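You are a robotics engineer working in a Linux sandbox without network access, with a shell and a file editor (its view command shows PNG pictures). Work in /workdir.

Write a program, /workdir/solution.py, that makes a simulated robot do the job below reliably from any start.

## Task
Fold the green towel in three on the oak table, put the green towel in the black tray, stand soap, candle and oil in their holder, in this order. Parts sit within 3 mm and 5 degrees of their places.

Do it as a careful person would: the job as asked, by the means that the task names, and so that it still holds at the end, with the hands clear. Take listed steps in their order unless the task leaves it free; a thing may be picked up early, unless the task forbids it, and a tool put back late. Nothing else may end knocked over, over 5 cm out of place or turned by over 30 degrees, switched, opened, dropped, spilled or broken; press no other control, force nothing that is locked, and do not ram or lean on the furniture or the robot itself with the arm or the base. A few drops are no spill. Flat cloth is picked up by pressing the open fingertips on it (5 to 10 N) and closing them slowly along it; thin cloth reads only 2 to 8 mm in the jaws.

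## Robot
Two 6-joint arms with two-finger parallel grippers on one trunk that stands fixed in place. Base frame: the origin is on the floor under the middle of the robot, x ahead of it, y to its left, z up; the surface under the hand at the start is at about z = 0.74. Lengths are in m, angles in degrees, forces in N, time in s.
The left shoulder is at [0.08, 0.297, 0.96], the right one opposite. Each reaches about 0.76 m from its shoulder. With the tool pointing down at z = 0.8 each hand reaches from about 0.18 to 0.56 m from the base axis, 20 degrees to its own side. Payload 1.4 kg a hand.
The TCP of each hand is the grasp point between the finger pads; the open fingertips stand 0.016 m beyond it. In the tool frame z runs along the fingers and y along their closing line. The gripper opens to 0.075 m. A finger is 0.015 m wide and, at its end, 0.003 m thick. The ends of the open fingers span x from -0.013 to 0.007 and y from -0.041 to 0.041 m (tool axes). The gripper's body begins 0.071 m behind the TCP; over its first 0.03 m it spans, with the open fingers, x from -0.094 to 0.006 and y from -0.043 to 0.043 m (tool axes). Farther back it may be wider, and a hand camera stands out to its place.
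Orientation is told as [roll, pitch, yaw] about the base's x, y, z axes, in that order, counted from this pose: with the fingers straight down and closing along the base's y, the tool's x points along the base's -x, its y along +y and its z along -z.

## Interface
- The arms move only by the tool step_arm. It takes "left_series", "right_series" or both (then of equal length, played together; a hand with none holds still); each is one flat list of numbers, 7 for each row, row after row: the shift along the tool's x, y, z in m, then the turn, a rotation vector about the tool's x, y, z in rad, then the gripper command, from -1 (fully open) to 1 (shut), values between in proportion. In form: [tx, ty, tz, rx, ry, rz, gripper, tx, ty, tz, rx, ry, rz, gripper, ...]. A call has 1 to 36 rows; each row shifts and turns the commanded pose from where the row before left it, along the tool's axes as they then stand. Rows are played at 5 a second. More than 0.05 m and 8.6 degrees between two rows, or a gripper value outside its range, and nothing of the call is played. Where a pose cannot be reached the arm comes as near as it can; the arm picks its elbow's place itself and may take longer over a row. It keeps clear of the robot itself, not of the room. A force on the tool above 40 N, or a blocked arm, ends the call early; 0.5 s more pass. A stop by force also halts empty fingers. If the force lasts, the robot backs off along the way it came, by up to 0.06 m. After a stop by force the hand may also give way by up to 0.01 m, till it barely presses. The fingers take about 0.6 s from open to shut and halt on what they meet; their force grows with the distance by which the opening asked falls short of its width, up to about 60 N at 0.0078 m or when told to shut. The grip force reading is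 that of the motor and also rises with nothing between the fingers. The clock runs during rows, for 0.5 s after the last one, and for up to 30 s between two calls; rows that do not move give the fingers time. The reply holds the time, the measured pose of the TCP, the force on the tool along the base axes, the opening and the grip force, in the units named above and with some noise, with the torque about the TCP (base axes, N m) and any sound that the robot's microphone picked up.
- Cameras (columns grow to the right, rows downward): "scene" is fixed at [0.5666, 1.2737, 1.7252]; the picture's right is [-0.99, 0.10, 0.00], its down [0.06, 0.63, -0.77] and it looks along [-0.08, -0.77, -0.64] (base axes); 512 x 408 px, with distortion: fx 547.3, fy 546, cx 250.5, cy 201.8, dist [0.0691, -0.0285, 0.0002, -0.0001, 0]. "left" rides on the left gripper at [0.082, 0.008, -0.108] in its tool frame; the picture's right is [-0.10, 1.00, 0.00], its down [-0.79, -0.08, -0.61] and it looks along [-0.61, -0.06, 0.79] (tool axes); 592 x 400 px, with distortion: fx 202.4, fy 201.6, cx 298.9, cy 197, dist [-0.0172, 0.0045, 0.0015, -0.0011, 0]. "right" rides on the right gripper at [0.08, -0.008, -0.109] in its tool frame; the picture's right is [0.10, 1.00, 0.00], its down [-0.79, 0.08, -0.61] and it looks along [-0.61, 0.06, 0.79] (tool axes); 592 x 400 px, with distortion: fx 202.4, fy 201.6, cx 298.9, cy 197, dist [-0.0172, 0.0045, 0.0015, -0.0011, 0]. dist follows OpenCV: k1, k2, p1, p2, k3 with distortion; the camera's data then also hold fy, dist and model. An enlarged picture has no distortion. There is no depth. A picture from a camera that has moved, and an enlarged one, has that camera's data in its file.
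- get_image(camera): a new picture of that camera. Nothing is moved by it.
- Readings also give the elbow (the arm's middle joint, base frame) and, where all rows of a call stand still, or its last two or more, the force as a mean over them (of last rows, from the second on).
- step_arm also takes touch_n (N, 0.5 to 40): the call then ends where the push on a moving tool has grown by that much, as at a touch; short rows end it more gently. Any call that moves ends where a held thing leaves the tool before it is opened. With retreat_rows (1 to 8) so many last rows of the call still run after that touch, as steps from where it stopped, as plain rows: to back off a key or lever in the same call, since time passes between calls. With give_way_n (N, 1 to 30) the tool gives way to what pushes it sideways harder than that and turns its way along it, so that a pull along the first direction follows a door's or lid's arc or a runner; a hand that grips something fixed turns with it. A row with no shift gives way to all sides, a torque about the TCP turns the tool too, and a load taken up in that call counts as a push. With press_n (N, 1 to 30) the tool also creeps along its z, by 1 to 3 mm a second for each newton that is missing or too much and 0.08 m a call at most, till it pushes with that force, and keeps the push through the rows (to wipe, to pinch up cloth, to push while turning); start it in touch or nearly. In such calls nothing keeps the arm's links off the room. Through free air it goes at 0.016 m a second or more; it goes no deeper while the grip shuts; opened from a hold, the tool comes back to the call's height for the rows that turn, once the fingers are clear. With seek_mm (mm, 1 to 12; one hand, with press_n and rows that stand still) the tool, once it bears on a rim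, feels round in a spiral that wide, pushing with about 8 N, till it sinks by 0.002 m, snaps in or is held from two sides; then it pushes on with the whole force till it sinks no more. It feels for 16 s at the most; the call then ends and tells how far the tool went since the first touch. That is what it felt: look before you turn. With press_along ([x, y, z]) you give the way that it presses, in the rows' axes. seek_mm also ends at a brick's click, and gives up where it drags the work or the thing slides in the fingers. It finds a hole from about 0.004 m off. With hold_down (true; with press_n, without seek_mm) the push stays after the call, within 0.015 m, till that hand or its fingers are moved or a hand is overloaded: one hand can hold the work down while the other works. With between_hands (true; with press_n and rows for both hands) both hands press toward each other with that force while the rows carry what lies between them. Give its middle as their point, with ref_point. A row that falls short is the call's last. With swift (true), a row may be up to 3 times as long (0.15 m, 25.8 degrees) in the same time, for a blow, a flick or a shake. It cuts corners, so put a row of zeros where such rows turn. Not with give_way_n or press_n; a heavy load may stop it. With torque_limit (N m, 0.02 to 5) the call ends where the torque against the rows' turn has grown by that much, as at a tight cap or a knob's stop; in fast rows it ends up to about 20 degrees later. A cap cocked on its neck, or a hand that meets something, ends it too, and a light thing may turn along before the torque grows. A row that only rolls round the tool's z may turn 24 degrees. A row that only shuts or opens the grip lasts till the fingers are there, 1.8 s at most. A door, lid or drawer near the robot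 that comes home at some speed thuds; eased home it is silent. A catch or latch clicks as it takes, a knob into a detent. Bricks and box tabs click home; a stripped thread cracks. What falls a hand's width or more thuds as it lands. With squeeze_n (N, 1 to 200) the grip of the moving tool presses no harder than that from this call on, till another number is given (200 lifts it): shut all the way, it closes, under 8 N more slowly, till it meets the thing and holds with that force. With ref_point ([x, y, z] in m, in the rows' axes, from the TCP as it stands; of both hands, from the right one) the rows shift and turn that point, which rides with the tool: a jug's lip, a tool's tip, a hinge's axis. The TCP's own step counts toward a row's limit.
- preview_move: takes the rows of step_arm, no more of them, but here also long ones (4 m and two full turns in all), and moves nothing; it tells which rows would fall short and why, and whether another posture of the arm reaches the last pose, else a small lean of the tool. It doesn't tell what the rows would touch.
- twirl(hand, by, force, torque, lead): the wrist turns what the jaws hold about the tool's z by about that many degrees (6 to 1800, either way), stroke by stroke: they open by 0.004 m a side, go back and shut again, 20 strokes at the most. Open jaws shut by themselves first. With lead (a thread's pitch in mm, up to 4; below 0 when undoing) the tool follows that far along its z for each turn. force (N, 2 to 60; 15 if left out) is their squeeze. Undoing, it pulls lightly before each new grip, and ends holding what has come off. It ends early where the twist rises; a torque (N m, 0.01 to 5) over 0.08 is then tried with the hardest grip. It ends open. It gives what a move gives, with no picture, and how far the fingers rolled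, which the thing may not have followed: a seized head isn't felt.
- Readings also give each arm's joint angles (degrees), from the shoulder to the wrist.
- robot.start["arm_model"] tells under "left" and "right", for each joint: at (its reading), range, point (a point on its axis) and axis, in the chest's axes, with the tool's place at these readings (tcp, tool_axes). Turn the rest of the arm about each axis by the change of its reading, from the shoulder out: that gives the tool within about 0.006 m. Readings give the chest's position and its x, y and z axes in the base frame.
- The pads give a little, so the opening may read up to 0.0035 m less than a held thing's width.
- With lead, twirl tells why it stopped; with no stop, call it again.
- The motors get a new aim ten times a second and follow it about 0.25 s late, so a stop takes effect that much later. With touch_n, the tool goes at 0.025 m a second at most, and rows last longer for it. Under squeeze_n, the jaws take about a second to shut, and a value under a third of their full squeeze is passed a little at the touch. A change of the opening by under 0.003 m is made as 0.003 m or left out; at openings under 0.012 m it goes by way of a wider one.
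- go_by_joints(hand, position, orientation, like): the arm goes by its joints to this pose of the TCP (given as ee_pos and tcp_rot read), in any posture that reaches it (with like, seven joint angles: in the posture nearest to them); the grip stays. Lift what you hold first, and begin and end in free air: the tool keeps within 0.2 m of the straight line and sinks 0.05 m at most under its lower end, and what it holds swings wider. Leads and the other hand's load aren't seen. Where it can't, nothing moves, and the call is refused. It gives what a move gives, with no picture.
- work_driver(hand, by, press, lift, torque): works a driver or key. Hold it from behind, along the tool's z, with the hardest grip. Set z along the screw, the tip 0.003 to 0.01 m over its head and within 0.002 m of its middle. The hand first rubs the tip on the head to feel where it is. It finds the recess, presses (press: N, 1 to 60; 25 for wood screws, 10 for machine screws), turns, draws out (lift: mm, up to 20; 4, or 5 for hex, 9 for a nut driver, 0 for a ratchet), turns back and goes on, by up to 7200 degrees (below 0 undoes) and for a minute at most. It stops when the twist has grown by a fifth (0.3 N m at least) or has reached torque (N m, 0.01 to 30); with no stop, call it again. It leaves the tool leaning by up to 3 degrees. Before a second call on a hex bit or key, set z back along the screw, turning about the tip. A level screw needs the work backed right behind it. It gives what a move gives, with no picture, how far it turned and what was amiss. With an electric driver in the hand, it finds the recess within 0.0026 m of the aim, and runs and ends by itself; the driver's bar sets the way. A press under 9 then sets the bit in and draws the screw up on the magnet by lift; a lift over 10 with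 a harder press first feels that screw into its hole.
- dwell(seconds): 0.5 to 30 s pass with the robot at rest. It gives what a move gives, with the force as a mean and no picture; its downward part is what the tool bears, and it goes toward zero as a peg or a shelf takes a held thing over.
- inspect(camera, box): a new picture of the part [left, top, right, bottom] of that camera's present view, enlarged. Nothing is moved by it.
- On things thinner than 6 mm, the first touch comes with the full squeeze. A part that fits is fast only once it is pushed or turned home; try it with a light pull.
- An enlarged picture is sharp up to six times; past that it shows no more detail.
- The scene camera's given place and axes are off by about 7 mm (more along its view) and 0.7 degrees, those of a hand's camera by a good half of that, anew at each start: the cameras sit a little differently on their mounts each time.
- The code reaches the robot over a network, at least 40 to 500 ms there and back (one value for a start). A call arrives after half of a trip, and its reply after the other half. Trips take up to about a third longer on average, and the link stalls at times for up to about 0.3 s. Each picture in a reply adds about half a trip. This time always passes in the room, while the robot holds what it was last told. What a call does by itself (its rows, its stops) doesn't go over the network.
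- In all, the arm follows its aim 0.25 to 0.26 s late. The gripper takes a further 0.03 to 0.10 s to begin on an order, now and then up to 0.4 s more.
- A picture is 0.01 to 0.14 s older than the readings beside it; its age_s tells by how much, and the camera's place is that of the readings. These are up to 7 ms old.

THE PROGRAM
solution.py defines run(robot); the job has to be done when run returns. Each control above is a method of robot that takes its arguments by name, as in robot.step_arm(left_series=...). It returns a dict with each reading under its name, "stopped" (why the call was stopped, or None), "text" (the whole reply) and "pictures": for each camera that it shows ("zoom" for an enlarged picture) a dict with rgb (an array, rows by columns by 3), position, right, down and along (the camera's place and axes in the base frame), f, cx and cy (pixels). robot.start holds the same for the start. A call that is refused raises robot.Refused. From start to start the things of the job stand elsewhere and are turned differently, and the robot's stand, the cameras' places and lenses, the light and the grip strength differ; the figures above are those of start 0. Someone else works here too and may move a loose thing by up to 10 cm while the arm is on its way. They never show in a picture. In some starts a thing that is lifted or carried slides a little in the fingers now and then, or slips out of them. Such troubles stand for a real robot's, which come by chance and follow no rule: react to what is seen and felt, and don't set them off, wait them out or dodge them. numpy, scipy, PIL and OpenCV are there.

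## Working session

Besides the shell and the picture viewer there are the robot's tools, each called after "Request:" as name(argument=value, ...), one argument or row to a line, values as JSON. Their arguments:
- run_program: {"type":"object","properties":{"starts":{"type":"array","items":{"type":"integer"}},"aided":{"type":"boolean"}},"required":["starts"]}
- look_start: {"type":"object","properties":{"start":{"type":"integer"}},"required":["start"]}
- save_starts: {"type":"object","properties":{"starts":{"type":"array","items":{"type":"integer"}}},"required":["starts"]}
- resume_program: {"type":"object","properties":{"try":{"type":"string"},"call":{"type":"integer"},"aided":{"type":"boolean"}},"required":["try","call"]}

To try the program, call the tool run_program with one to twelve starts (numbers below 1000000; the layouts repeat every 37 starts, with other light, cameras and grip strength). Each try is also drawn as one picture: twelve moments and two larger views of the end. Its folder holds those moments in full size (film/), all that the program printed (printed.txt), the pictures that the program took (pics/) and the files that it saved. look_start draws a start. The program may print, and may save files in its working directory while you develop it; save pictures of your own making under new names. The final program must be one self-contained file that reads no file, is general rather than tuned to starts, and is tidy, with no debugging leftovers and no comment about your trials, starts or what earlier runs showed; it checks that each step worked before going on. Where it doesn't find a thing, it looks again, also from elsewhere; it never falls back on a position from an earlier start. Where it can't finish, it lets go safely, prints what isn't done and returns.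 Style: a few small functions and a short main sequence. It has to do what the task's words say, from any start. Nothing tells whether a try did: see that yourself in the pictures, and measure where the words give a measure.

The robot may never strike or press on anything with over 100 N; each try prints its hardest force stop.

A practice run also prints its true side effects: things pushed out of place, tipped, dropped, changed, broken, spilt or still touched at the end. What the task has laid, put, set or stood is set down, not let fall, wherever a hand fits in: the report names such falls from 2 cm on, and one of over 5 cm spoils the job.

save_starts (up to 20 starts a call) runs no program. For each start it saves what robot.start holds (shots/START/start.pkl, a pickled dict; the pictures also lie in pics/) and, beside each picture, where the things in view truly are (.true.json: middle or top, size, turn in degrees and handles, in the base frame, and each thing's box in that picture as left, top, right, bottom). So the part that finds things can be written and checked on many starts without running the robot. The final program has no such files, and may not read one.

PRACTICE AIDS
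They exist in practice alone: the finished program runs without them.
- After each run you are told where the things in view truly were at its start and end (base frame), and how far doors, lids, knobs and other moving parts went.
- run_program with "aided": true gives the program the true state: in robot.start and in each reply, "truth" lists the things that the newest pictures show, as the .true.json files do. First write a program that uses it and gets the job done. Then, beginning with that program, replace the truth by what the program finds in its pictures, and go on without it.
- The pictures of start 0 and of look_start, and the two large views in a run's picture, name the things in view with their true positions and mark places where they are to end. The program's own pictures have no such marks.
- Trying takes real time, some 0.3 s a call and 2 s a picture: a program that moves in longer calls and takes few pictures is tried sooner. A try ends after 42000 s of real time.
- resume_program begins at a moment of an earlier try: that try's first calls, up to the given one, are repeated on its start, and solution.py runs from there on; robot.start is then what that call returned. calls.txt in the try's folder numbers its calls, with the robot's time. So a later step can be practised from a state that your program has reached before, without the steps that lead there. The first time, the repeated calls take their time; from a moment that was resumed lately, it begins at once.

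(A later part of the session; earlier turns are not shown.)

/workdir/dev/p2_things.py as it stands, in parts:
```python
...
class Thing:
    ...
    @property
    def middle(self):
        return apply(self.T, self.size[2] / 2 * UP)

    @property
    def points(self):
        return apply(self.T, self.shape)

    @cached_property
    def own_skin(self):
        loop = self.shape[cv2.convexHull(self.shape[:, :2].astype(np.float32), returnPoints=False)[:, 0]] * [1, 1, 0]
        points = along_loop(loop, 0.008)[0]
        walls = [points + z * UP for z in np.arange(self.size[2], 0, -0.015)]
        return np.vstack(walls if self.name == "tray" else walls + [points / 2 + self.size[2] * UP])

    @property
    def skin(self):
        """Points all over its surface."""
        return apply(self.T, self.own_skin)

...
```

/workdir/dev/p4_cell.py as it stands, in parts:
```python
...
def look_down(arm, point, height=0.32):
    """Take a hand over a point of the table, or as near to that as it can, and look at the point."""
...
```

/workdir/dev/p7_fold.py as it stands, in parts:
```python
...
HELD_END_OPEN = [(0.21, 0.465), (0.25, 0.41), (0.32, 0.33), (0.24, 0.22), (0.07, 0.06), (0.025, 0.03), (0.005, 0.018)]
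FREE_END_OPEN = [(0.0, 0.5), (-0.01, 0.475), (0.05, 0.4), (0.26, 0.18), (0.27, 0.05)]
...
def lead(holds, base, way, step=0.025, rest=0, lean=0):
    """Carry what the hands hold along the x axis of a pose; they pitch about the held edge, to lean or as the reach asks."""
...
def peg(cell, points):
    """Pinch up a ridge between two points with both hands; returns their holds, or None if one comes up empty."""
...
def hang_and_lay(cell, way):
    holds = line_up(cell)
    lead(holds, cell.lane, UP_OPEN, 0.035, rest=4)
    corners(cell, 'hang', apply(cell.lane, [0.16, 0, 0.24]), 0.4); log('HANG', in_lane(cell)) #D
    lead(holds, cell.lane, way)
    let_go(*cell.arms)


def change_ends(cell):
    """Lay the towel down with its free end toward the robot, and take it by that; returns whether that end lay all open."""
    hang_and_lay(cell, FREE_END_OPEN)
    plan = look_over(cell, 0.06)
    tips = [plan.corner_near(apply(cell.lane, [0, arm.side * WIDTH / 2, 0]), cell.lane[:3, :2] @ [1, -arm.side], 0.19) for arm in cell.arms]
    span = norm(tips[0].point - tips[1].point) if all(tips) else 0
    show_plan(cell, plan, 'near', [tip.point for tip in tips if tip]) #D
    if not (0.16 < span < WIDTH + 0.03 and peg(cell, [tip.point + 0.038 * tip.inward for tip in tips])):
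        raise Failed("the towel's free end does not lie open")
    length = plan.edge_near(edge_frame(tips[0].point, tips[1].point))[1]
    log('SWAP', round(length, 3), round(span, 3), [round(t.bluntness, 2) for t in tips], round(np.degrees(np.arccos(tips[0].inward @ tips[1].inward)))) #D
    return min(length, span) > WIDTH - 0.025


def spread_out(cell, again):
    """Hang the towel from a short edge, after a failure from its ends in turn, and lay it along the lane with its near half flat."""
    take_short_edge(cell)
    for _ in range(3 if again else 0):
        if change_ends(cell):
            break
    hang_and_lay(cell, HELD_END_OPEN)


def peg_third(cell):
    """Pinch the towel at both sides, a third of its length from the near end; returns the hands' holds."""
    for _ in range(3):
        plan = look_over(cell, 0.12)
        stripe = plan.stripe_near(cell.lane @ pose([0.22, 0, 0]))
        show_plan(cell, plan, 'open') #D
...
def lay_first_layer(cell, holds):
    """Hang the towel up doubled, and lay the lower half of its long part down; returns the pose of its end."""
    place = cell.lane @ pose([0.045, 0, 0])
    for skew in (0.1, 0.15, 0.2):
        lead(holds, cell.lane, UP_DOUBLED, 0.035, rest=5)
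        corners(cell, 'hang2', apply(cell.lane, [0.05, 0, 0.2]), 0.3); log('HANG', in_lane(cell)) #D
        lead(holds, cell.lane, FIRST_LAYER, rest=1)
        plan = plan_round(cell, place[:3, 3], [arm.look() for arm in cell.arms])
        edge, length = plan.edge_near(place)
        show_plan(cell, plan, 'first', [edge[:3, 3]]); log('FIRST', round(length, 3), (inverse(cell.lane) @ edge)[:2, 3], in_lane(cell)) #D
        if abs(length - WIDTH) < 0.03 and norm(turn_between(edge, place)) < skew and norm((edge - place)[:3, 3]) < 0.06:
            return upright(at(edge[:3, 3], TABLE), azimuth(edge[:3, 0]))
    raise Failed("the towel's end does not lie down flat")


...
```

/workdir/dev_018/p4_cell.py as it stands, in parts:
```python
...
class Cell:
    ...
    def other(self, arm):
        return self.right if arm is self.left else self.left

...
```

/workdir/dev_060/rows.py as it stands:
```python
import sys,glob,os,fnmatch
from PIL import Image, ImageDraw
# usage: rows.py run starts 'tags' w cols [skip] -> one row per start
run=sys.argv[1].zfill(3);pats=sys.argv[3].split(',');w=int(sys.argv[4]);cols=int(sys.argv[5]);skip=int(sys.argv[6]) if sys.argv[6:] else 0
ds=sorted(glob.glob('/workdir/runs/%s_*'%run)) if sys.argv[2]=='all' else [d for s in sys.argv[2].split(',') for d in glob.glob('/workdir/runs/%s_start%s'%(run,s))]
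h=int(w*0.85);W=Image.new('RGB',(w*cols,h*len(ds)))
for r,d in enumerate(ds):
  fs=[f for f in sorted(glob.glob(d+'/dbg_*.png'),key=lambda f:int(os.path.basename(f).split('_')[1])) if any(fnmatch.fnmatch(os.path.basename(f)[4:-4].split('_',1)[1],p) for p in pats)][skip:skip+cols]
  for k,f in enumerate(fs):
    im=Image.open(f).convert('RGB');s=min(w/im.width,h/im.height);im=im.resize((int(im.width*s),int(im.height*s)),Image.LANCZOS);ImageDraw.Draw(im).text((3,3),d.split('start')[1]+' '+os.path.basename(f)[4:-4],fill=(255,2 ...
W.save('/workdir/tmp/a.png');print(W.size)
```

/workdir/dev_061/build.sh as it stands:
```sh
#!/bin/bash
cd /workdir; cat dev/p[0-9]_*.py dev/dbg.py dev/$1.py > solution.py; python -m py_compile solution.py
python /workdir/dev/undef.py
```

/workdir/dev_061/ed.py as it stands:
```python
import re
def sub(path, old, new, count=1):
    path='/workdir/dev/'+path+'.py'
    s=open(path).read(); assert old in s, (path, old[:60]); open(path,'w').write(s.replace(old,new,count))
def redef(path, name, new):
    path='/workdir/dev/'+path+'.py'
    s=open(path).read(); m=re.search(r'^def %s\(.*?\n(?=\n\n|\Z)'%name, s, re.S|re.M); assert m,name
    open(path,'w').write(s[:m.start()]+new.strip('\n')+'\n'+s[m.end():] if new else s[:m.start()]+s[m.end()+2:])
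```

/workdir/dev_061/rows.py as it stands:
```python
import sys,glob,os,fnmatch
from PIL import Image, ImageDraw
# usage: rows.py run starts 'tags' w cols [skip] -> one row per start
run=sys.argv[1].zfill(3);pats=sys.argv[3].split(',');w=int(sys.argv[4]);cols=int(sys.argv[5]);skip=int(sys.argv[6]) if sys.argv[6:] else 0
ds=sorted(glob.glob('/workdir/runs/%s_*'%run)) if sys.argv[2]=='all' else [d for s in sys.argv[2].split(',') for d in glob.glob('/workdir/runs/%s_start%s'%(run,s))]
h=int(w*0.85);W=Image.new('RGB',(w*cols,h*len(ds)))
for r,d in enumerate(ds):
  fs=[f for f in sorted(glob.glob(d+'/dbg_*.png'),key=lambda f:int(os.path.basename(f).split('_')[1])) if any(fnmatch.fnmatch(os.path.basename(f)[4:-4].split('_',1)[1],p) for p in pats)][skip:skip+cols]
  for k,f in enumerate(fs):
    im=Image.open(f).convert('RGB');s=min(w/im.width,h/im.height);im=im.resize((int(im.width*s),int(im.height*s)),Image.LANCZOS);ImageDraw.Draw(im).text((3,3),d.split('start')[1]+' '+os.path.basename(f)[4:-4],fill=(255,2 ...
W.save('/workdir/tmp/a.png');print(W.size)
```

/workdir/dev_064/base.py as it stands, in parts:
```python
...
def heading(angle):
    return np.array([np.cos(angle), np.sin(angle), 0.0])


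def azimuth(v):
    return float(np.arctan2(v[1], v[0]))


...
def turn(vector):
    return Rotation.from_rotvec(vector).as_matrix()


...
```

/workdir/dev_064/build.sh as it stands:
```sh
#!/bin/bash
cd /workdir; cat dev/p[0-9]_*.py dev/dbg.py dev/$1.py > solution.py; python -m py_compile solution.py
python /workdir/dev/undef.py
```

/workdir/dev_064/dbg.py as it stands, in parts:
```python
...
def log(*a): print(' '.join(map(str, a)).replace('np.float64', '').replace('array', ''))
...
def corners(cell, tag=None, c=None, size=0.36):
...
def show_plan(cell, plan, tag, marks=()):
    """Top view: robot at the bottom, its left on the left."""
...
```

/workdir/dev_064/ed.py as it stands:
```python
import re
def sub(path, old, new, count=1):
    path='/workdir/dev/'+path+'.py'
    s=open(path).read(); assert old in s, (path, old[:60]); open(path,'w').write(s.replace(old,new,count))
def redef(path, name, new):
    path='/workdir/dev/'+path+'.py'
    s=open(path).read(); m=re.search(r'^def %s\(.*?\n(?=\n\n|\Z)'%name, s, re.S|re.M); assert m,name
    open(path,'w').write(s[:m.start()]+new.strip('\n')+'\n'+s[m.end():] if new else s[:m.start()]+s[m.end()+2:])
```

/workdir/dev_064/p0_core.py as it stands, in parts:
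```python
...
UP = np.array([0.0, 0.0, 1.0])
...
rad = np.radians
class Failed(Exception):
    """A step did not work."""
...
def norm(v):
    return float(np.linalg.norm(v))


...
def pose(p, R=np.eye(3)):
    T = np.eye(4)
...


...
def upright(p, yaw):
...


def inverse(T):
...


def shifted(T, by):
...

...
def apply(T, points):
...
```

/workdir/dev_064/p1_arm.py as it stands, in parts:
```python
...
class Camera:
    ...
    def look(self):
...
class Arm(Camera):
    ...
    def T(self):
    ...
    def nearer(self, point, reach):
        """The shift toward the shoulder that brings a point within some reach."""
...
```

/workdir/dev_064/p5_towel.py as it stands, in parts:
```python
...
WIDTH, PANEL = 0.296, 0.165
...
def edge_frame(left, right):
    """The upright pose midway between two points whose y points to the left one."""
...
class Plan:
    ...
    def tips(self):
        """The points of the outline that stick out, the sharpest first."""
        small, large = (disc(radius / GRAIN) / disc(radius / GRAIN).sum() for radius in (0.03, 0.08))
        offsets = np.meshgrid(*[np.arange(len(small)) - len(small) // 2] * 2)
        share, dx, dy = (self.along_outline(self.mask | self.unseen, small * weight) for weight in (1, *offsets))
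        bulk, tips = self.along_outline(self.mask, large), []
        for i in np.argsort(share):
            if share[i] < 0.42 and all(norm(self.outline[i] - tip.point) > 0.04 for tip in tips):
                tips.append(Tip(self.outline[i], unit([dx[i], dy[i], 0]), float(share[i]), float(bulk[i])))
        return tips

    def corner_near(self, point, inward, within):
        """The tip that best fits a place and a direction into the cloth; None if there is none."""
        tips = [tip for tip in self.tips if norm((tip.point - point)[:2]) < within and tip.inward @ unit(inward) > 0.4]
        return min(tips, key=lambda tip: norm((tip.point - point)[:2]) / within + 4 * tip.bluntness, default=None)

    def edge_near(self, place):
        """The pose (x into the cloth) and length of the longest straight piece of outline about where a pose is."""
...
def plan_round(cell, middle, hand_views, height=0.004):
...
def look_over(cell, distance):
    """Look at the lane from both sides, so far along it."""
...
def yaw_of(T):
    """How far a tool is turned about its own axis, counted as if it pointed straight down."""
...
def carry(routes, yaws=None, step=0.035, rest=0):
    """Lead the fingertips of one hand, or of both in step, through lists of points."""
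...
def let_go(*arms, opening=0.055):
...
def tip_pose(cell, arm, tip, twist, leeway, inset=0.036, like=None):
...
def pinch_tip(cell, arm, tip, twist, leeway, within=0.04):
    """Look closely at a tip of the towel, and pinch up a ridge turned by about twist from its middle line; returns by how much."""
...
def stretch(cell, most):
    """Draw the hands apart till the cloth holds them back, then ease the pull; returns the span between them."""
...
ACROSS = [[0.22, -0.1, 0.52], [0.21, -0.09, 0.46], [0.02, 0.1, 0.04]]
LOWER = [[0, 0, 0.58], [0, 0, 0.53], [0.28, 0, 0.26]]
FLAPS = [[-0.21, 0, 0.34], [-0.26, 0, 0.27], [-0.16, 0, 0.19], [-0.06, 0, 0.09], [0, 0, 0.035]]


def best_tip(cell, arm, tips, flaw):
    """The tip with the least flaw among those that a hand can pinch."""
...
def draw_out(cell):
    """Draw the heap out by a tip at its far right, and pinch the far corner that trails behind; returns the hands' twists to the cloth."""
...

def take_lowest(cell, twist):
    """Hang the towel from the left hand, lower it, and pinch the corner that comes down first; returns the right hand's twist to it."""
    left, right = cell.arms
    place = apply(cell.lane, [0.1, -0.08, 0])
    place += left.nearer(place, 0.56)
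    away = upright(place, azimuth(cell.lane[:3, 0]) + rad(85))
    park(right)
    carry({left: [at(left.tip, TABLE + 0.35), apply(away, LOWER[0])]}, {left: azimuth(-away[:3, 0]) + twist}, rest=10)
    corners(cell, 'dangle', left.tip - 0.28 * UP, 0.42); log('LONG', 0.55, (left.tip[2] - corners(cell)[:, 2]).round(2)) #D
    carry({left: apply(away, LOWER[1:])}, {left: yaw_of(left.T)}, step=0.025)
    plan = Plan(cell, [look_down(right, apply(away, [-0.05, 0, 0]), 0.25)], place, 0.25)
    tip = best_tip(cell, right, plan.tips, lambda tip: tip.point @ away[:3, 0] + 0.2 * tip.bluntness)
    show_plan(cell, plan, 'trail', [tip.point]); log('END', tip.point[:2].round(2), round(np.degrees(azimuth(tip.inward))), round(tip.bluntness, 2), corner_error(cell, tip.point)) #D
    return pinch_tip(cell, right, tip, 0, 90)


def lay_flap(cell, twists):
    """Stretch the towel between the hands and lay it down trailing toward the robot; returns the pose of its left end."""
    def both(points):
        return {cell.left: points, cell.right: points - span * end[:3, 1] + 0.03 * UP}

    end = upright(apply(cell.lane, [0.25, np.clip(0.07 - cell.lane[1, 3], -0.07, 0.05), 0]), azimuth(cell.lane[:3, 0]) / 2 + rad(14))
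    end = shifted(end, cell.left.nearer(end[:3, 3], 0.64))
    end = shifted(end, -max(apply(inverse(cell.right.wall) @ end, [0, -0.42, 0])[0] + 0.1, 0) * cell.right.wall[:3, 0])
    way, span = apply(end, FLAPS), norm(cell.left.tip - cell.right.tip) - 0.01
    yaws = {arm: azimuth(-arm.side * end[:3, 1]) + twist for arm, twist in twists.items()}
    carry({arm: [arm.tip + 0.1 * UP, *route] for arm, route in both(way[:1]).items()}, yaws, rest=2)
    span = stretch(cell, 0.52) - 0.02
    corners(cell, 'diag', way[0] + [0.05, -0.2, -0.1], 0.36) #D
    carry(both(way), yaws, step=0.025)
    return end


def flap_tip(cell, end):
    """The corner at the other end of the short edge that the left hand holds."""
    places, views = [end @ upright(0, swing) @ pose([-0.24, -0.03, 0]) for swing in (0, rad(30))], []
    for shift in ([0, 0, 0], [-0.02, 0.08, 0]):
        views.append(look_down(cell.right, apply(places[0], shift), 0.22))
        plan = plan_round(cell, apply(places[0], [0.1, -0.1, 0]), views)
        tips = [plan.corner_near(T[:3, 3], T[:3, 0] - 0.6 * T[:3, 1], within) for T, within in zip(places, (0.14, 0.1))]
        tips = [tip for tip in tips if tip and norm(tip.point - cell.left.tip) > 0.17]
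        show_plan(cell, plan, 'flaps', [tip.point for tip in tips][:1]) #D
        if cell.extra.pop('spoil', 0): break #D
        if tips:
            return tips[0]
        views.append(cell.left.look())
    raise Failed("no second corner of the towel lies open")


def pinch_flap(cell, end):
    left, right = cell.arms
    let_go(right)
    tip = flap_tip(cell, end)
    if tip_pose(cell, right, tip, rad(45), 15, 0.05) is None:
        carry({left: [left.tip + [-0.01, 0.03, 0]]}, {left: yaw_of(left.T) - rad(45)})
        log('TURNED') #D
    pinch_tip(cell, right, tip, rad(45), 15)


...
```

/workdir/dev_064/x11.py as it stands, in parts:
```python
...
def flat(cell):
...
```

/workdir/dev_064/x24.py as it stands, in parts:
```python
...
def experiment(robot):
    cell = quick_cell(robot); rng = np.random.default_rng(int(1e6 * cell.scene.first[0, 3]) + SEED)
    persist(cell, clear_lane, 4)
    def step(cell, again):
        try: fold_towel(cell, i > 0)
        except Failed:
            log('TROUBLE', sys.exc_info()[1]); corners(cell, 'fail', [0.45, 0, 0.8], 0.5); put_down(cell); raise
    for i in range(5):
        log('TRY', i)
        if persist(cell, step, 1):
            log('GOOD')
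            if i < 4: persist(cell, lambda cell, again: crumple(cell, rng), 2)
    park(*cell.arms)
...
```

View /workdir/tmp/a.png

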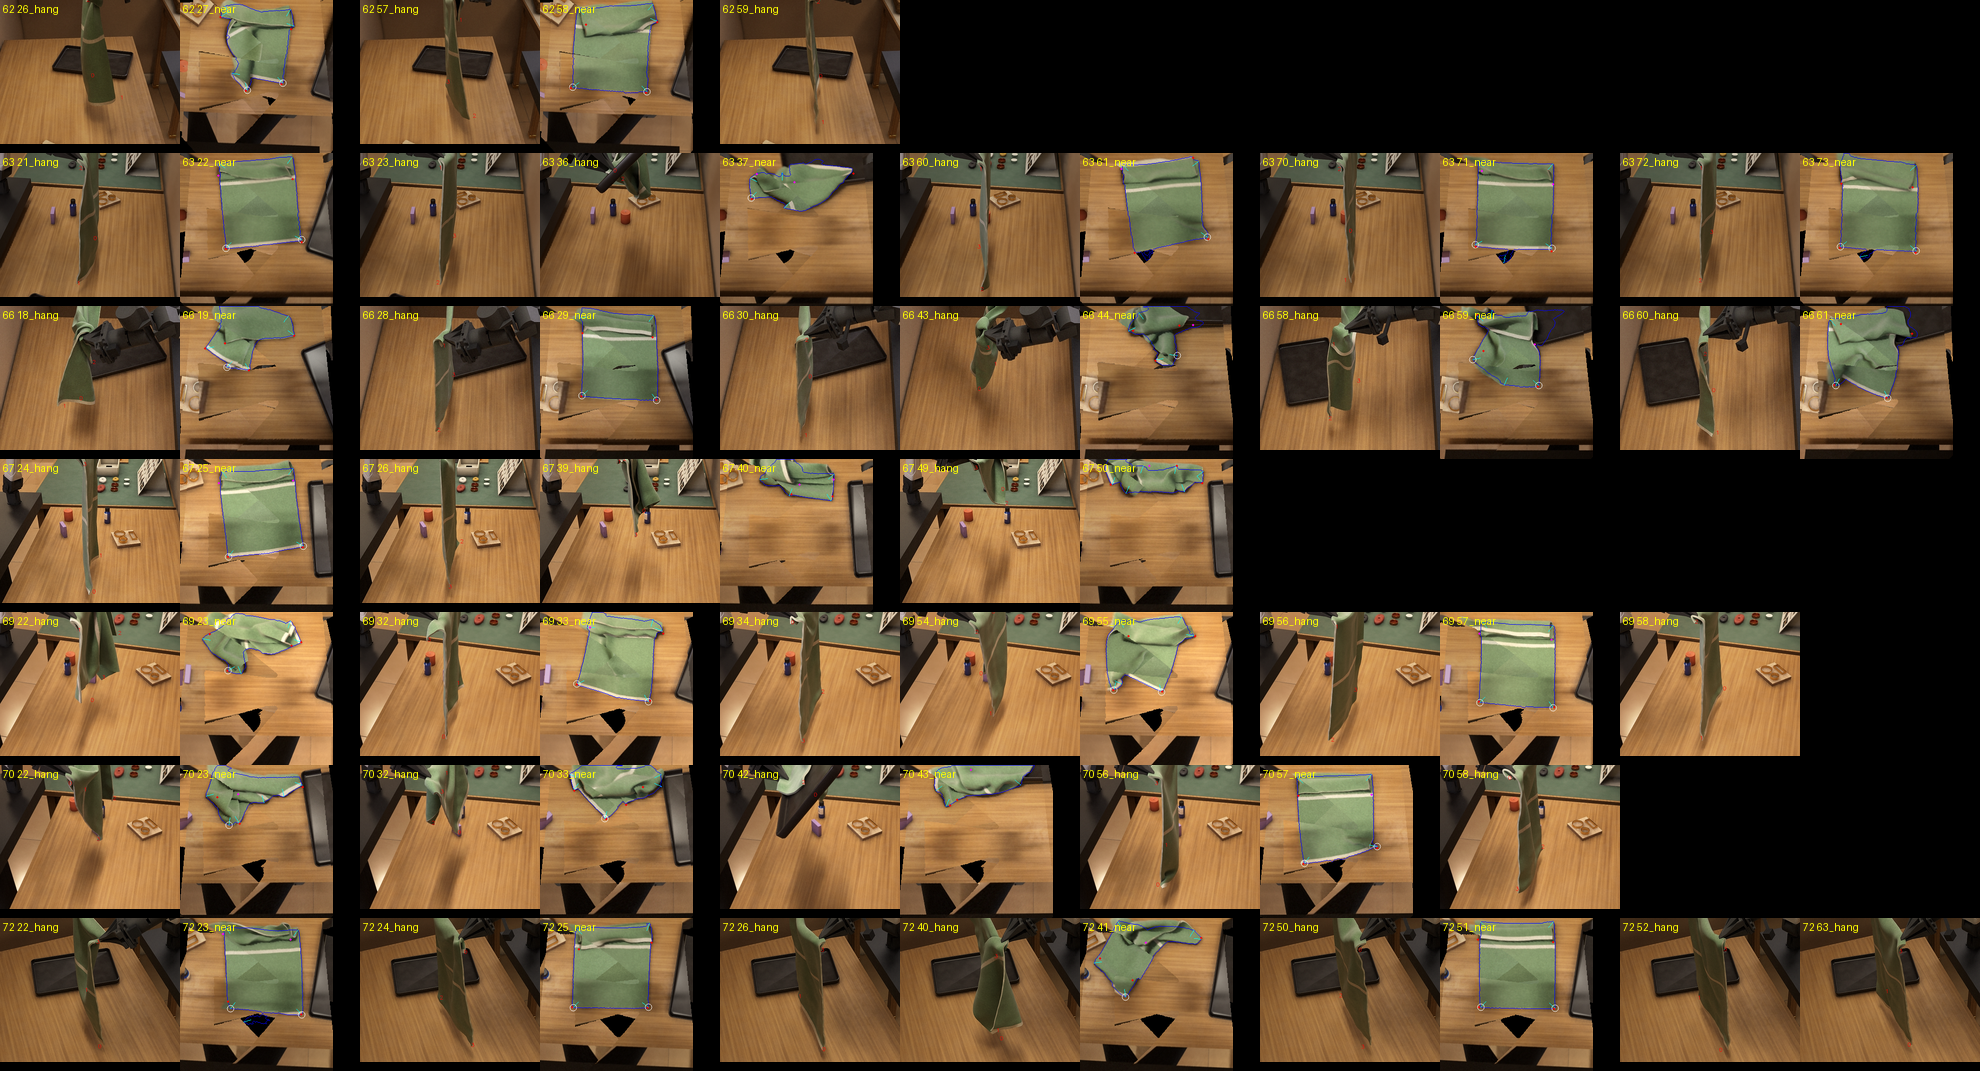

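```bash
cd /workdir/dev; python - <<'EOF'
from ed import *
sub('p5_towel','''    @cached_property
    def tips(self):
        """The points of the outline that stick out, the sharpest first."""
''','''    @cached_property
    def rim(self):
        """Points all round the outline, save where it is hollow, the sharpest first."""
''')
sub('p5_towel','''share[i] < 0.42 and all''','''share[i] < 0.55 and all''')
sub('p5_towel','''        return tips

    def corner_near''','''        return tips

    @property
    def tips(self):
        return [tip for tip in self.rim if tip.bluntness < 0.42]

    def corner_near''')
sub('p5_towel','''LOWER = [[0, 0, 0.58], [0, 0, 0.53], [0.28, 0, 0.26]]
FLAPS = [[-0.21, 0, 0.34], [-0.26, 0, 0.27], [-0.16, 0, 0.19], [-0.06, 0, 0.09], [0, 0, 0.035]]
''','''FLAPS = np.array([[-0.08, 0, 0.34], [-0.13, 0, 0.27], [-0.03, 0, 0.19], [0.07, 0, 0.09], [0.13, 0, 0.035]])
NEAR, FAR = -1, 1
''')
redef('p5_towel','take_lowest','''
def flap_place(cell):
    """Where the middle of the towel's left end comes to lie when it is laid across the lane."""
    end = upright(apply(cell.lane, [0.25, np.clip(0.07 - cell.lane[1, 3], -0.07, 0.05), 0]), azimuth(cell.lane[:3, 0]) / 2 + rad(14))
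    end = shifted(end, cell.left.nearer(end[:3, 3], 0.64))
    end = shifted(end, -max(apply(inverse(cell.right.wall) @ end, [0, -0.42, 0])[0] + 0.1, 0) * cell.right.wall[:3, 0])
    return end @ pose([-0.13, 0, 0])
''')
redef('p5_towel','lay_flap','''
def lay_flap(cell, twists, side):
    """Stretch the towel between the hands and lay it across the lane, the held edge near or far; the left hand keeps its corner."""
    def both(points):
        return {cell.left: points, cell.right: points - span * place[:3, 1] + 0.03 * UP}

    place = flap_place(cell)
    way, span = apply(place, FLAPS * [side, 1, 1]), norm(cell.left.tip - cell.right.tip) - 0.01
    yaws = {arm: azimuth(-arm.side * place[:3, 1]) + twist for arm, twist in twists.items()}
    carry({arm: [arm.tip + 0.1 * UP, *route] for arm, route in both(way[:1]).items()}, yaws, rest=2)
    span = stretch(cell, 0.52) - 0.02
    corners(cell, 'diag', way[0] + [0.05, -0.2, -0.1], 0.36) #D
    carry(both(way), yaws, step=0.025)
    let_go(cell.right)


def take_long_edge(cell, side):
    """Take the towel anew by the edge that hung free and now lies near or far; returns the hands' twists to it."""
    (left, right), place = cell.arms, flap_place(cell)
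    held, outward = left.tip, place[:3, :2] @ [side, 0.6]
    let_go(left)
    views = [look_down(arm, apply(place, [0.08 * side, y, 0]), 0.25) for arm, y in ((right, -0.34), (left, -0.05))]
    plan = plan_round(cell, apply(place, [0, -0.21, 0]), views)
    tip = best_tip(cell, left, plan.tips, lambda tip: 0.6 * abs(tip.bluntness - 0.25) + 0.08 * (norm(tip.point - held) < 0.09) - tip.point @ outward)
    along = azimuth(tip.inward) + side * rad(45)
    show_plan(cell, plan, 'long', [tip.point, tip.point + 0.45 * heading(along)]); log('LONGEDGE', side, round(plan.area, 3)) #D
    twist = pinch_tip(cell, left, tip, -side * rad(45), 15) - side * rad(45)
    tips = [other for other in plan.rim if norm(other.point - tip.point) > 0.22]
    goal = tip.point + 0.45 * heading(along)
    pinch_tip(cell, right, best_tip(cell, right, tips, lambda tip: norm(tip.point - goal) + 0.3 * tip.bluntness), 0, 90)
    return {left: twist, right: yaw_of(right.T) - azimuth(left.tip - right.tip)}
''')
redef('p5_towel','flap_tip','''
def flap_tip(cell):
    """The corner at the other end of the short edge that the left hand holds; None if it does not lie open."""
    places, views = [flap_place(cell) @ upright([0.13, 0, 0], swing) @ pose([-0.24, -0.03, 0]) for swing in (0, rad(30))], []
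    for shift in ([0, 0, 0], [-0.02, 0.08, 0]):
        views.append(look_down(cell.right, apply(places[0], shift), 0.22))
        plan = plan_round(cell, apply(places[0], [0.1, -0.1, 0]), views)
        tips = [plan.corner_near(T[:3, 3], T[:3, 0] - 0.6 * T[:3, 1], within) for T, within in zip(places, (0.14, 0.1))]
        tips = [tip for tip in tips if tip and norm(tip.point - cell.left.tip) > 0.17]
        show_plan(cell, plan, 'flaps', [tip.point for tip in tips][:1]) #D
        if tips:
            return tips[0]
        views.append(cell.left.look())
    return None
''')
redef('p5_towel','pinch_flap','''
def pinch_flap(cell, tip):
    left, right = cell.arms
    if tip_pose(cell, right, tip, rad(45), 15, 0.05) is None:
        carry({left: [left.tip + [-0.01, 0.03, 0]]}, {left: yaw_of(left.T) - rad(45)})
        log('TURNED') #D
    pinch_tip(cell, right, tip, rad(45), 15)
''')
redef('p5_towel','take_short_edge','''
def take_short_edge(cell, tangled):
    """Open the crumpled towel till the hands hold both ends of a short edge; a tangled one is first hung from its long edges in turn."""
    lay_flap(cell, draw_out(cell), FAR)
    for attempt in range(3):
        for side in (NEAR, FAR) if tangled or attempt else ():
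            lay_flap(cell, take_long_edge(cell, side), side)
        tip = flap_tip(cell)
        if tip:
            return pinch_flap(cell, tip)
    raise Failed("no second corner of the towel lies open")
''')
redef('p7_fold','change_ends','''
def take_near_end(cell, least_area=0.0):
    """Take the towel by two corners at the near end of the lane; returns how wide it lay open between them, zero if not at all."""
    plan = look_over(cell, 0.06)
    tips = [plan.corner_near(apply(cell.lane, [0, arm.side * WIDTH / 2, 0]), cell.lane[:3, :2] @ [1, -arm.side], 0.19) for arm in cell.arms]
    span = norm(tips[0].point - tips[1].point) if all(tips) and plan.area > least_area else 0
    show_plan(cell, plan, 'near', [tip.point for tip in tips if tip]) #D
    if not (0.16 < span < WIDTH + 0.03 and peg(cell, [tip.point + 0.038 * tip.inward for tip in tips])):
        return 0
    length = plan.edge_near(edge_frame(tips[0].point, tips[1].point))[1]
    log('SWAP', round(length, 3), round(span, 3), [round(t.bluntness, 2) for t in tips], round(np.degrees(np.arccos(tips[0].inward @ tips[1].inward))), round(plan.area, 3)) #D
    return np.clip(length, 0.01, span)
''')
redef('p7_fold','spread_out','''
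def spread_out(cell, again):
    """Hang the towel from a short edge, after a failure from its ends in turn, and lay it along the lane with its near half flat."""
    if not (again and take_near_end(cell, 0.07)):
        take_short_edge(cell, again)
    for _ in range(3 if again else 0):
        hang_and_lay(cell, FREE_END_OPEN)
        width = take_near_end(cell)
        if not width:
            raise Failed("the towel's free end does not lie open")
        if width > WIDTH - 0.025:
            break
    hang_and_lay(cell, HELD_END_OPEN)
''')
sub('p7_fold','''    raise Failed("the towel's end does not lie down flat")''','''    lead(holds, cell.lane, FREE_END_OPEN[-1:])
    let_go(*cell.arms)
    raise Failed("the towel's end does not lie down flat")''')
EOF
sed -i 's/fold_towel(cell, i > 0)/fold_towel(cell, True)/; s/range(5)/range(TRIES)/; s/if i < 4/if i < TRIES - 1/' x24.py; echo "TRIES = 3" >> x24.py
python - <<'EOF'
s=open('/workdir/dev/t52.py').read()
s=s.replace("if l.startswith('LONG'): o.append('L%d/%d'%(100*float(w[1]),100*max(map(float,re.findall(r'-?[\\d.]+',l[l.index('['):])))))","if l.startswith('LONGEDGE'): o.append('| %s%d'%('near' if w[1]=='-1' else 'far',1000*float(w[2])))")
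open('/workdir/dev/t52.py','w').write(s)
EOF
grep -n LONG t52.py; cd ..; dev/build.sh x24; ls shots | tr '\n' ' '
```

```text
11:            if l.startswith('LONGEDGE'): o.append('| %s%d'%('near' if w[1]=='-1' else 'far',1000*float(w[2])))
0 1 10 1000 1001 1002 101 105 11 12 13 14 15 16 17 18 19 2 20 200 201 2014 202 2021 2022 203 204 205 206 207 208 209 21 210 211 22 23 24 25 26 27 28 29 3 30 300 301 302 303 304 305 306 307 31 32 33 34 35 36 37 38 39 4 40 41 42 43 44 45 46 47 48 49 5 50 51 52 53 5308 5309 5310 5311 5312 5313 5314 5315 5316 5317 5318 5319 5320 5321 5322 5323 5324 5325 5326 5327 54 55 56 57 58 59 6 60 61 62 63 64 65 66 67 68 69 7 70 71 72 73 740000 740001 740002 740003 740004 740005 740006 740007 740008 740009 740010 740011 740012 740013 740014 740015 740016 740017 740018 740019 740020 740021 740022 740023 740024 740025 740026 740027 740028 740029 740030 740031 740032 740033 740034 740035 740036 8 82 9 
```

```bash
cd /workdir; sed -i 's/take_near_end(cell, 0.07)/take_near_end(cell, 0.062)/' dev/p7_fold.py; sed -i 's/TRIES = 3/TRIES = 2/' dev/x24.py; dev/build.sh x24
```

```text
(no output)
```

Request:
run_program(
  starts=[60,71,2014,2021],
  aided=true,
)

```text
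start 60: the program ran to its end; ended at 485 s after 213 calls; force stops 0; side effects: none; picture: runs/068_start60/film.png
truly, at the start (base frame, m): green towel middle [0.461, -0.379, 0.766], its own corners [[0.346, -0.325, 0.747], [0.449, -0.325, 0.743], [0.585, -0.444, 0.744], [0.461, -0.332, 0.743]], 21% lying open; oak table top [0.485, -0.33, 0.74], turned 90.0 degrees; guest tray top [0.418, -0.668, 0.745], turned -106.0 degrees; stone holder middle [0.507, -0.05, 0.755], turned -3.0 degrees; guest soap middle [0.317, 0.039, 0.77], turned 68.0 degrees; votive candle middle [0.264, -0.177, 0.767], turned 121.0 degrees; bath oil middle [0.334, -0.046, 0.782], turned 57.0 degrees; black tray middle [0.418, -0.668, 0.751], turned -106.0 degrees
truly, at the end (base frame, m): green towel middle [0.388, -0.305, 0.747], its own corners [[0.317, -0.512, 0.746], [0.167, -0.262, 0.751], [0.543, -0.119, 0.753], [0.607, -0.341, 0.743]], 72% lying open; oak table top [0.485, -0.33, 0.74], turned 90.0 degrees; guest tray top [0.418, -0.668, 0.745], turned -106.0 degrees; stone holder middle [0.507, -0.048, 0.755], turned -4.0 degrees; guest soap middle [0.402, 0.077, 0.77], turned 146.0 degrees; votive candle middle [0.278, 0.077, 0.767], turned 135.0 degrees; bath oil middle [0.433, 0.17, 0.782], turned 115.0 degrees; black pebble middle [0.31, 0.531, 0.748], turned -93.0 degrees; grey pebble middle [0.311, 0.674, 0.749], turned -86.0 degrees

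start 71: the program ran to its end; ended at 645 s after 360 calls; force stops 0; side effects: none; picture: runs/068_start71/film.png
truly, at the start (base frame, m): green towel middle [0.496, -0.226, 0.766], its own corners [[0.381, -0.168, 0.749], [0.489, -0.171, 0.743], [0.604, -0.307, 0.75], [0.5, -0.17, 0.749]], 21% lying open; oak table top [0.585, -0.28, 0.74], turned 90.0 degrees; guest tray top [0.549, -0.621, 0.745], turned -78.0 degrees; stone holder middle [0.512, 0.023, 0.755], turned 0.0 degrees; guest soap middle [0.346, 0.041, 0.77], turned -14.0 degrees; votive candle middle [0.409, 0.149, 0.767], turned 152.0 degrees; bath oil middle [0.396, -0.034, 0.782], turned -89.0 degrees; black pebble middle [0.41, 0.581, 0.748], turned -93.0 degrees; red pebble middle [0.495, 0.588, 0.749], turned -95.0 degrees; candle cup middle [0.58, 0.58, 0.746], turned 90.0 degrees; grey pebble middle [0.411, 0.724, 0.749], turned -86.0 degrees; candle cup middle [0.58, 0.66, 0.746], turned 90.0 degrees; white pebble middle [0.494, 0.735, 0.748], turned -84.0 degrees
truly, at the end (base frame, m): green towel middle [0.597, -0.267, 0.758], its own corners [[0.608, -0.071, 0.776], [0.53, -0.089, 0.743], [0.459, -0.363, 0.743], [0.536, -0.341, 0.756]], 31% lying open; oak table top [0.585, -0.28, 0.74], turned 90.0 degrees; guest tray top [0.549, -0.621, 0.745], turned -78.0 degrees; stone holder middle [0.512, 0.023, 0.755], turned 0.0 degrees; guest soap middle [0.491, 0.211, 0.77], turned -12.0 degrees; votive candle middle [0.409, 0.149, 0.767], turned 152.0 degrees; bath oil middle [0.314, 0.115, 0.782], turned -167.0 degrees

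start 2014: the program ran to its end; ended at 593 s after 331 calls; force stops 0; side effects: none; picture: runs/068_start2014/film.png
truly, at the start (base frame, m): green towel middle [0.402, -0.013, 0.768], its own corners [[0.291, 0.049, 0.747], [0.392, 0.048, 0.742], [0.529, -0.086, 0.743], [0.395, 0.051, 0.764]], 18% lying open; oak table top [0.485, -0.03, 0.74], turned 90.0 degrees; guest tray top [0.415, -0.427, 0.745], turned -93.0 degrees; stone holder middle [0.621, 0.27, 0.755], turned 11.0 degrees; guest soap middle [0.254, 0.446, 0.77], turned -29.0 degrees; votive candle middle [0.433, 0.455, 0.767], turned -173.0 degrees; bath oil middle [0.279, 0.336, 0.782], turned -2.0 degrees
truly, at the end (base frame, m): green towel middle [0.544, -0.154, 0.753], its own corners [[0.351, -0.284, 0.743], [0.569, -0.304, 0.748], [0.458, -0.191, 0.743], [0.583, 0.076, 0.743]], 47% lying open; oak table top [0.485, -0.03, 0.74], turned 90.0 degrees; guest tray top [0.415, -0.427, 0.745], turned -93.0 degrees; stone holder middle [0.621, 0.27, 0.755], turned 11.0 degrees; guest soap middle [0.254, 0.446, 0.77], turned -29.0 degrees; votive candle middle [0.433, 0.455, 0.767], turned -173.0 degrees; bath oil middle [0.279, 0.336, 0.782], turned -2.0 degrees

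start 2021: the program ran to its end; ended at 936 s after 482 calls; force stops 0; side effects: none; picture: runs/068_start2021/film.png
truly, at the start (base frame, m): green towel middle [0.461, -0.379, 0.766], its own corners [[0.346, -0.324, 0.747], [0.449, -0.325, 0.743], [0.585, -0.444, 0.744], [0.461, -0.332, 0.743]], 21% lying open; oak table top [0.485, -0.33, 0.74], turned 90.0 degrees; guest tray top [0.418, -0.668, 0.745], turned -106.0 degrees; stone holder middle [0.507, -0.05, 0.755], turned -3.0 degrees; guest soap middle [0.316, 0.039, 0.77], turned 68.0 degrees; votive candle middle [0.264, -0.177, 0.767], turned 121.0 degrees; bath oil middle [0.334, -0.046, 0.782], turned 57.0 degrees; black pebble middle [0.309, 0.531, 0.748], turned -93.0 degrees; red pebble middle [0.395, 0.538, 0.749], turned -95.0 degrees; candle cup middle [0.48, 0.53, 0.746], turned 90.0 degrees; candle cup middle [0.48, 0.61, 0.746], turned 90.0 degrees; grey pebble middle [0.31, 0.674, 0.749], turned -86.0 degrees; white pebble middle [0.394, 0.685, 0.748], turned -84.0 degrees; tea light middle [0.555, 0.61, 0.748], turned 90.0 degrees; black tray middle [0.418, -0.668, 0.751], turned -106.0 degrees; yellow pebble middle [0.48, 0.706, 0.748], turned -88.0 degrees
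truly, at the end (base frame, m): green towel middle [0.408, -0.265, 0.749], its own corners [[0.331, -0.115, 0.743], [0.321, -0.412, 0.743], [0.447, -0.417, 0.749], [0.466, -0.121, 0.749]], 37% lying open; oak table top [0.485, -0.33, 0.74], turned 90.0 degrees; guest tray top [0.418, -0.668, 0.745], turned -106.0 degrees; stone holder middle [0.507, -0.05, 0.755], turned -3.0 degrees; guest soap middle [0.4, 0.079, 0.77], turned 146.0 degrees; votive candle middle [0.282, 0.08, 0.767], turned 137.0 degrees; bath oil middle [0.433, 0.17, 0.782], turned 61.0 degrees; black pebble middle [0.309, 0.531, 0.748], turned -93.0 degrees; grey pebble middle [0.31, 0.674, 0.749], turned -86.0 degrees
```

```bash
cd /workdir; python dev/t52.py 68; python dev/rows.py 68 all long,flaps,near,open,pack 180 11
```

```text
2014 
    r:c2@21 l:c1@37 S447 | near92 l:c0@36 r:c3@103 S214 | far76 l:c1@32 r:c2@45 S296 r:c0@31 S222 S264 swap29/29 S230 S248 GOOD
    r:c2@44 l:c3@21 S311 NO CORNER OF THE TOWEL IS WITHIN REACH ['STEP', 'FOLD@take_short_edge/take_long_edge
2021 
    r:c2@36 l:c1@25 S422 | near84 l:c0@14 r:c2@19 S526 | far89 l:c0@67 r:c1@38 S243 r:c3@142 S214 S231 NOTOPEN
    r:c3@18 l:c0@32 S413 | near87 l:c1@49 r:c2@46 S289 | far105 l:c0@17 r:c3@20 S414 r:c1@27 S243 S263 swap28/28 S224 S239 NOTFOLDED
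60 
    r:c2@29 NO CORNER OF THE TOWEL IS WITHIN REACH ['STEP', 'FOLD@take_short_edge/draw_out
    r:c0@58 l:c3@26 S404 | near75 l:c2@16 r:c0@46 S525 | far79 l:c2@37 r:c3@50 S202 A HAND DID NOT GET WHERE IT WAS SENT ['STEP', 'FOLD_T@pinch_tip/pinch
71 
    r:c2@32 l:c1@27 S439 | near78 l:c0@45 r:c3@44 S369 | far86 l:c0@26 r:c1@36 S249 r:c3@102 S297 S301 NOTOPEN
    r:c3@8 l:c0@90 S425 | near64 l:c0@41 r:c2@24 S520 | far93 l:c0@29 r:c1@32 S231 r:c3@165 S209 S249 NOTOPEN
1 4 0 4
(1980, 612)
```

View /workdir/tmp/a.png

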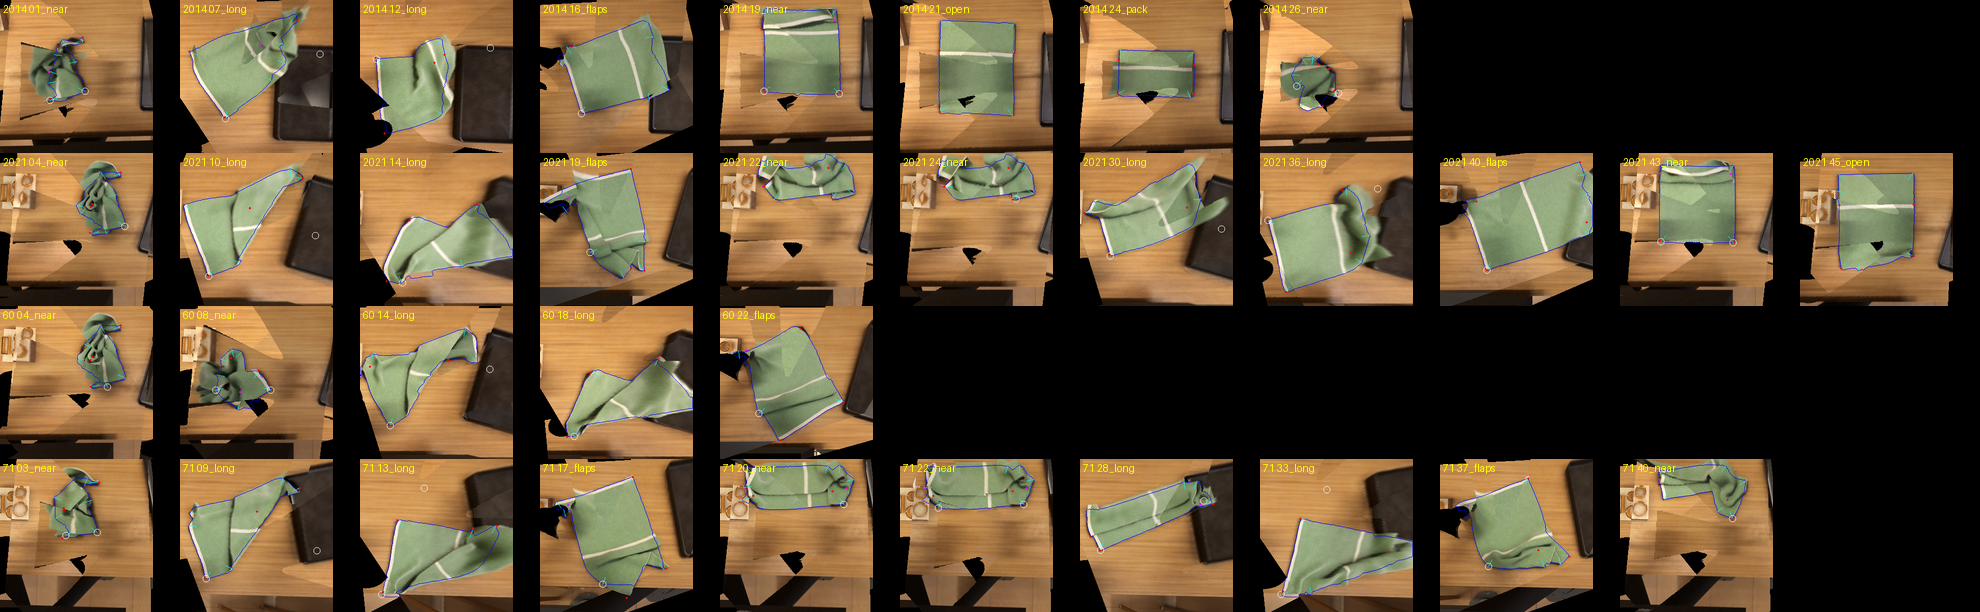

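```bash
cd /workdir; ls runs/068_start60/dbg* | head -9 | xargs -n1 basename | tr '\n' ' '; grep -v '^  #' runs/068_start60/log.txt | cut -c1-200 | sed -n 1,32p; grep -v '^  #' runs/068_start2021/log.txt | cut -c1-260 | tail -12; python - <<'EOF'
import glob,os
from PIL import Image, ImageDraw
fs=[f for s,ns in (('60',(5,6,7)),('2014',(27,29,31,32)),('2021',(5,7,44,45,46,47,48,49))) for n in ns for f in glob.glob('/workdir/runs/068_start%s/dbg_%02d_*'%(s,n))]
w,h=330,290;W=Image.new('RGB',(w*5,h*3))
for k,f in enumerate(fs):
    im=Image.open(f).convert('RGB');s=min(w/im.width,h/im.height);im=im.resize((int(im.width*s),int(im.height*s)),Image.LANCZOS);ImageDraw.Draw(im).text((3,3),f.split('start')[1],fill=(255,255,0));W.paste(im,(w*(k%5),h*(k//5)))
W.save('/workdir/tmp/a.png')
EOF
```

```text
dbg_01_pick.png dbg_02_pick.png dbg_03_pick.png dbg_04_near.png dbg_05_heap.png dbg_06_close.png dbg_07_fail.png dbg_08_near.png dbg_09_heap.png START 60
TABLE [ 0.494 -0.34 ] 0.2
STATE cal call 0
LANE [ 0.3  -0.27] 0
ASIDE soap left [0.315 0.038] [0.4  0.08] tilt 0
pick 0.97 [0.  0.3]
ASIDE oil left [ 0.333 -0.046] [0.43 0.17] tilt 0
pick 0.63 [-0.6  0.8]
ASIDE candle right [ 0.263 -0.177] [0.28 0.08] tilt 0
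pick 1.0 [0.8 1. ]
STATE clear call 41
TRY 0
SLIDE right [ 0.459 -0.371] [ 0.312 -0.104] 0.027
P r 0 8.0 t 0 w 0 r:c2@29
TROUBLE no corner of the towel is within reach
Trouble: no corner of the towel is within reach
FAILED no corner of the towel is within reach ['step', 'fold_towel', 'spread_out', 'take_short_edge', 'draw_out', 'best_tip']
STATE fail call 80
TRY 1
SLIDE right [ 0.362 -0.195] [ 0.312 -0.104] 0.024
P r 0 4.4 t 0 w 0 r:c0@58
END [ 0.42 -0.15] -140 0.39 [22  3  1]
P l 0 4.0 t 36 w -45 l:c3@26 r:c0@82
S 404 l:c3@59 r:c0@78
LONGEDGE -1 0.075
P l 0 3.6 t 36 w 75 l:c2@16
P r 0 4.6 t 4 w 15 l:c2@16 r:c0@46
S 525 l:c2@24 r:c0@42
LONGEDGE 1 0.079
P l 0 4.6 t 24 w -45 l:c2@37
P r 0 4.2 t 0 w 0 l:c2@34 r:c3@50
S 202 l:c2@39 r:c3@51
S 239 l:c3@31 r:c2@27
HANG [[208, 144, 55], [190, -148, 54], [160, 129, 475], [153, -140, 498]]
STATE open call 446
STRIPE [0.21 0.  ] 1 [ 0.152 -0.14   0.148 -0.144] [[214, 145, 3], [218, -147, 3], [-34, 138, 9], [16, -147, 5]]
PEG [4.9, 5.3] 0.242 tilt [32, 8] l:c0@101 r:c1@98
HANG [[24, 147, 24], [17, -149, 25], [8, 146, 233], [8, -149, 236]]
FIRST 0.302 [0.022 0.005] [[30, 154, 3], [21, -143, 3], [198, 147, 73], [198, -148, 74]]
PACK [0.324 0.201] 0.87 ([[149, 0, 3], [-149, 0, 3], [-149, 126, 9], [147, 135, 9]], 0.37, 0.774)
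TROUBLE the towel does not lie folded in three
Trouble: the towel does not lie folded in three
FAILED the towel does not lie folded in three ['step', 'fold_towel']
STATE fail call 481
```

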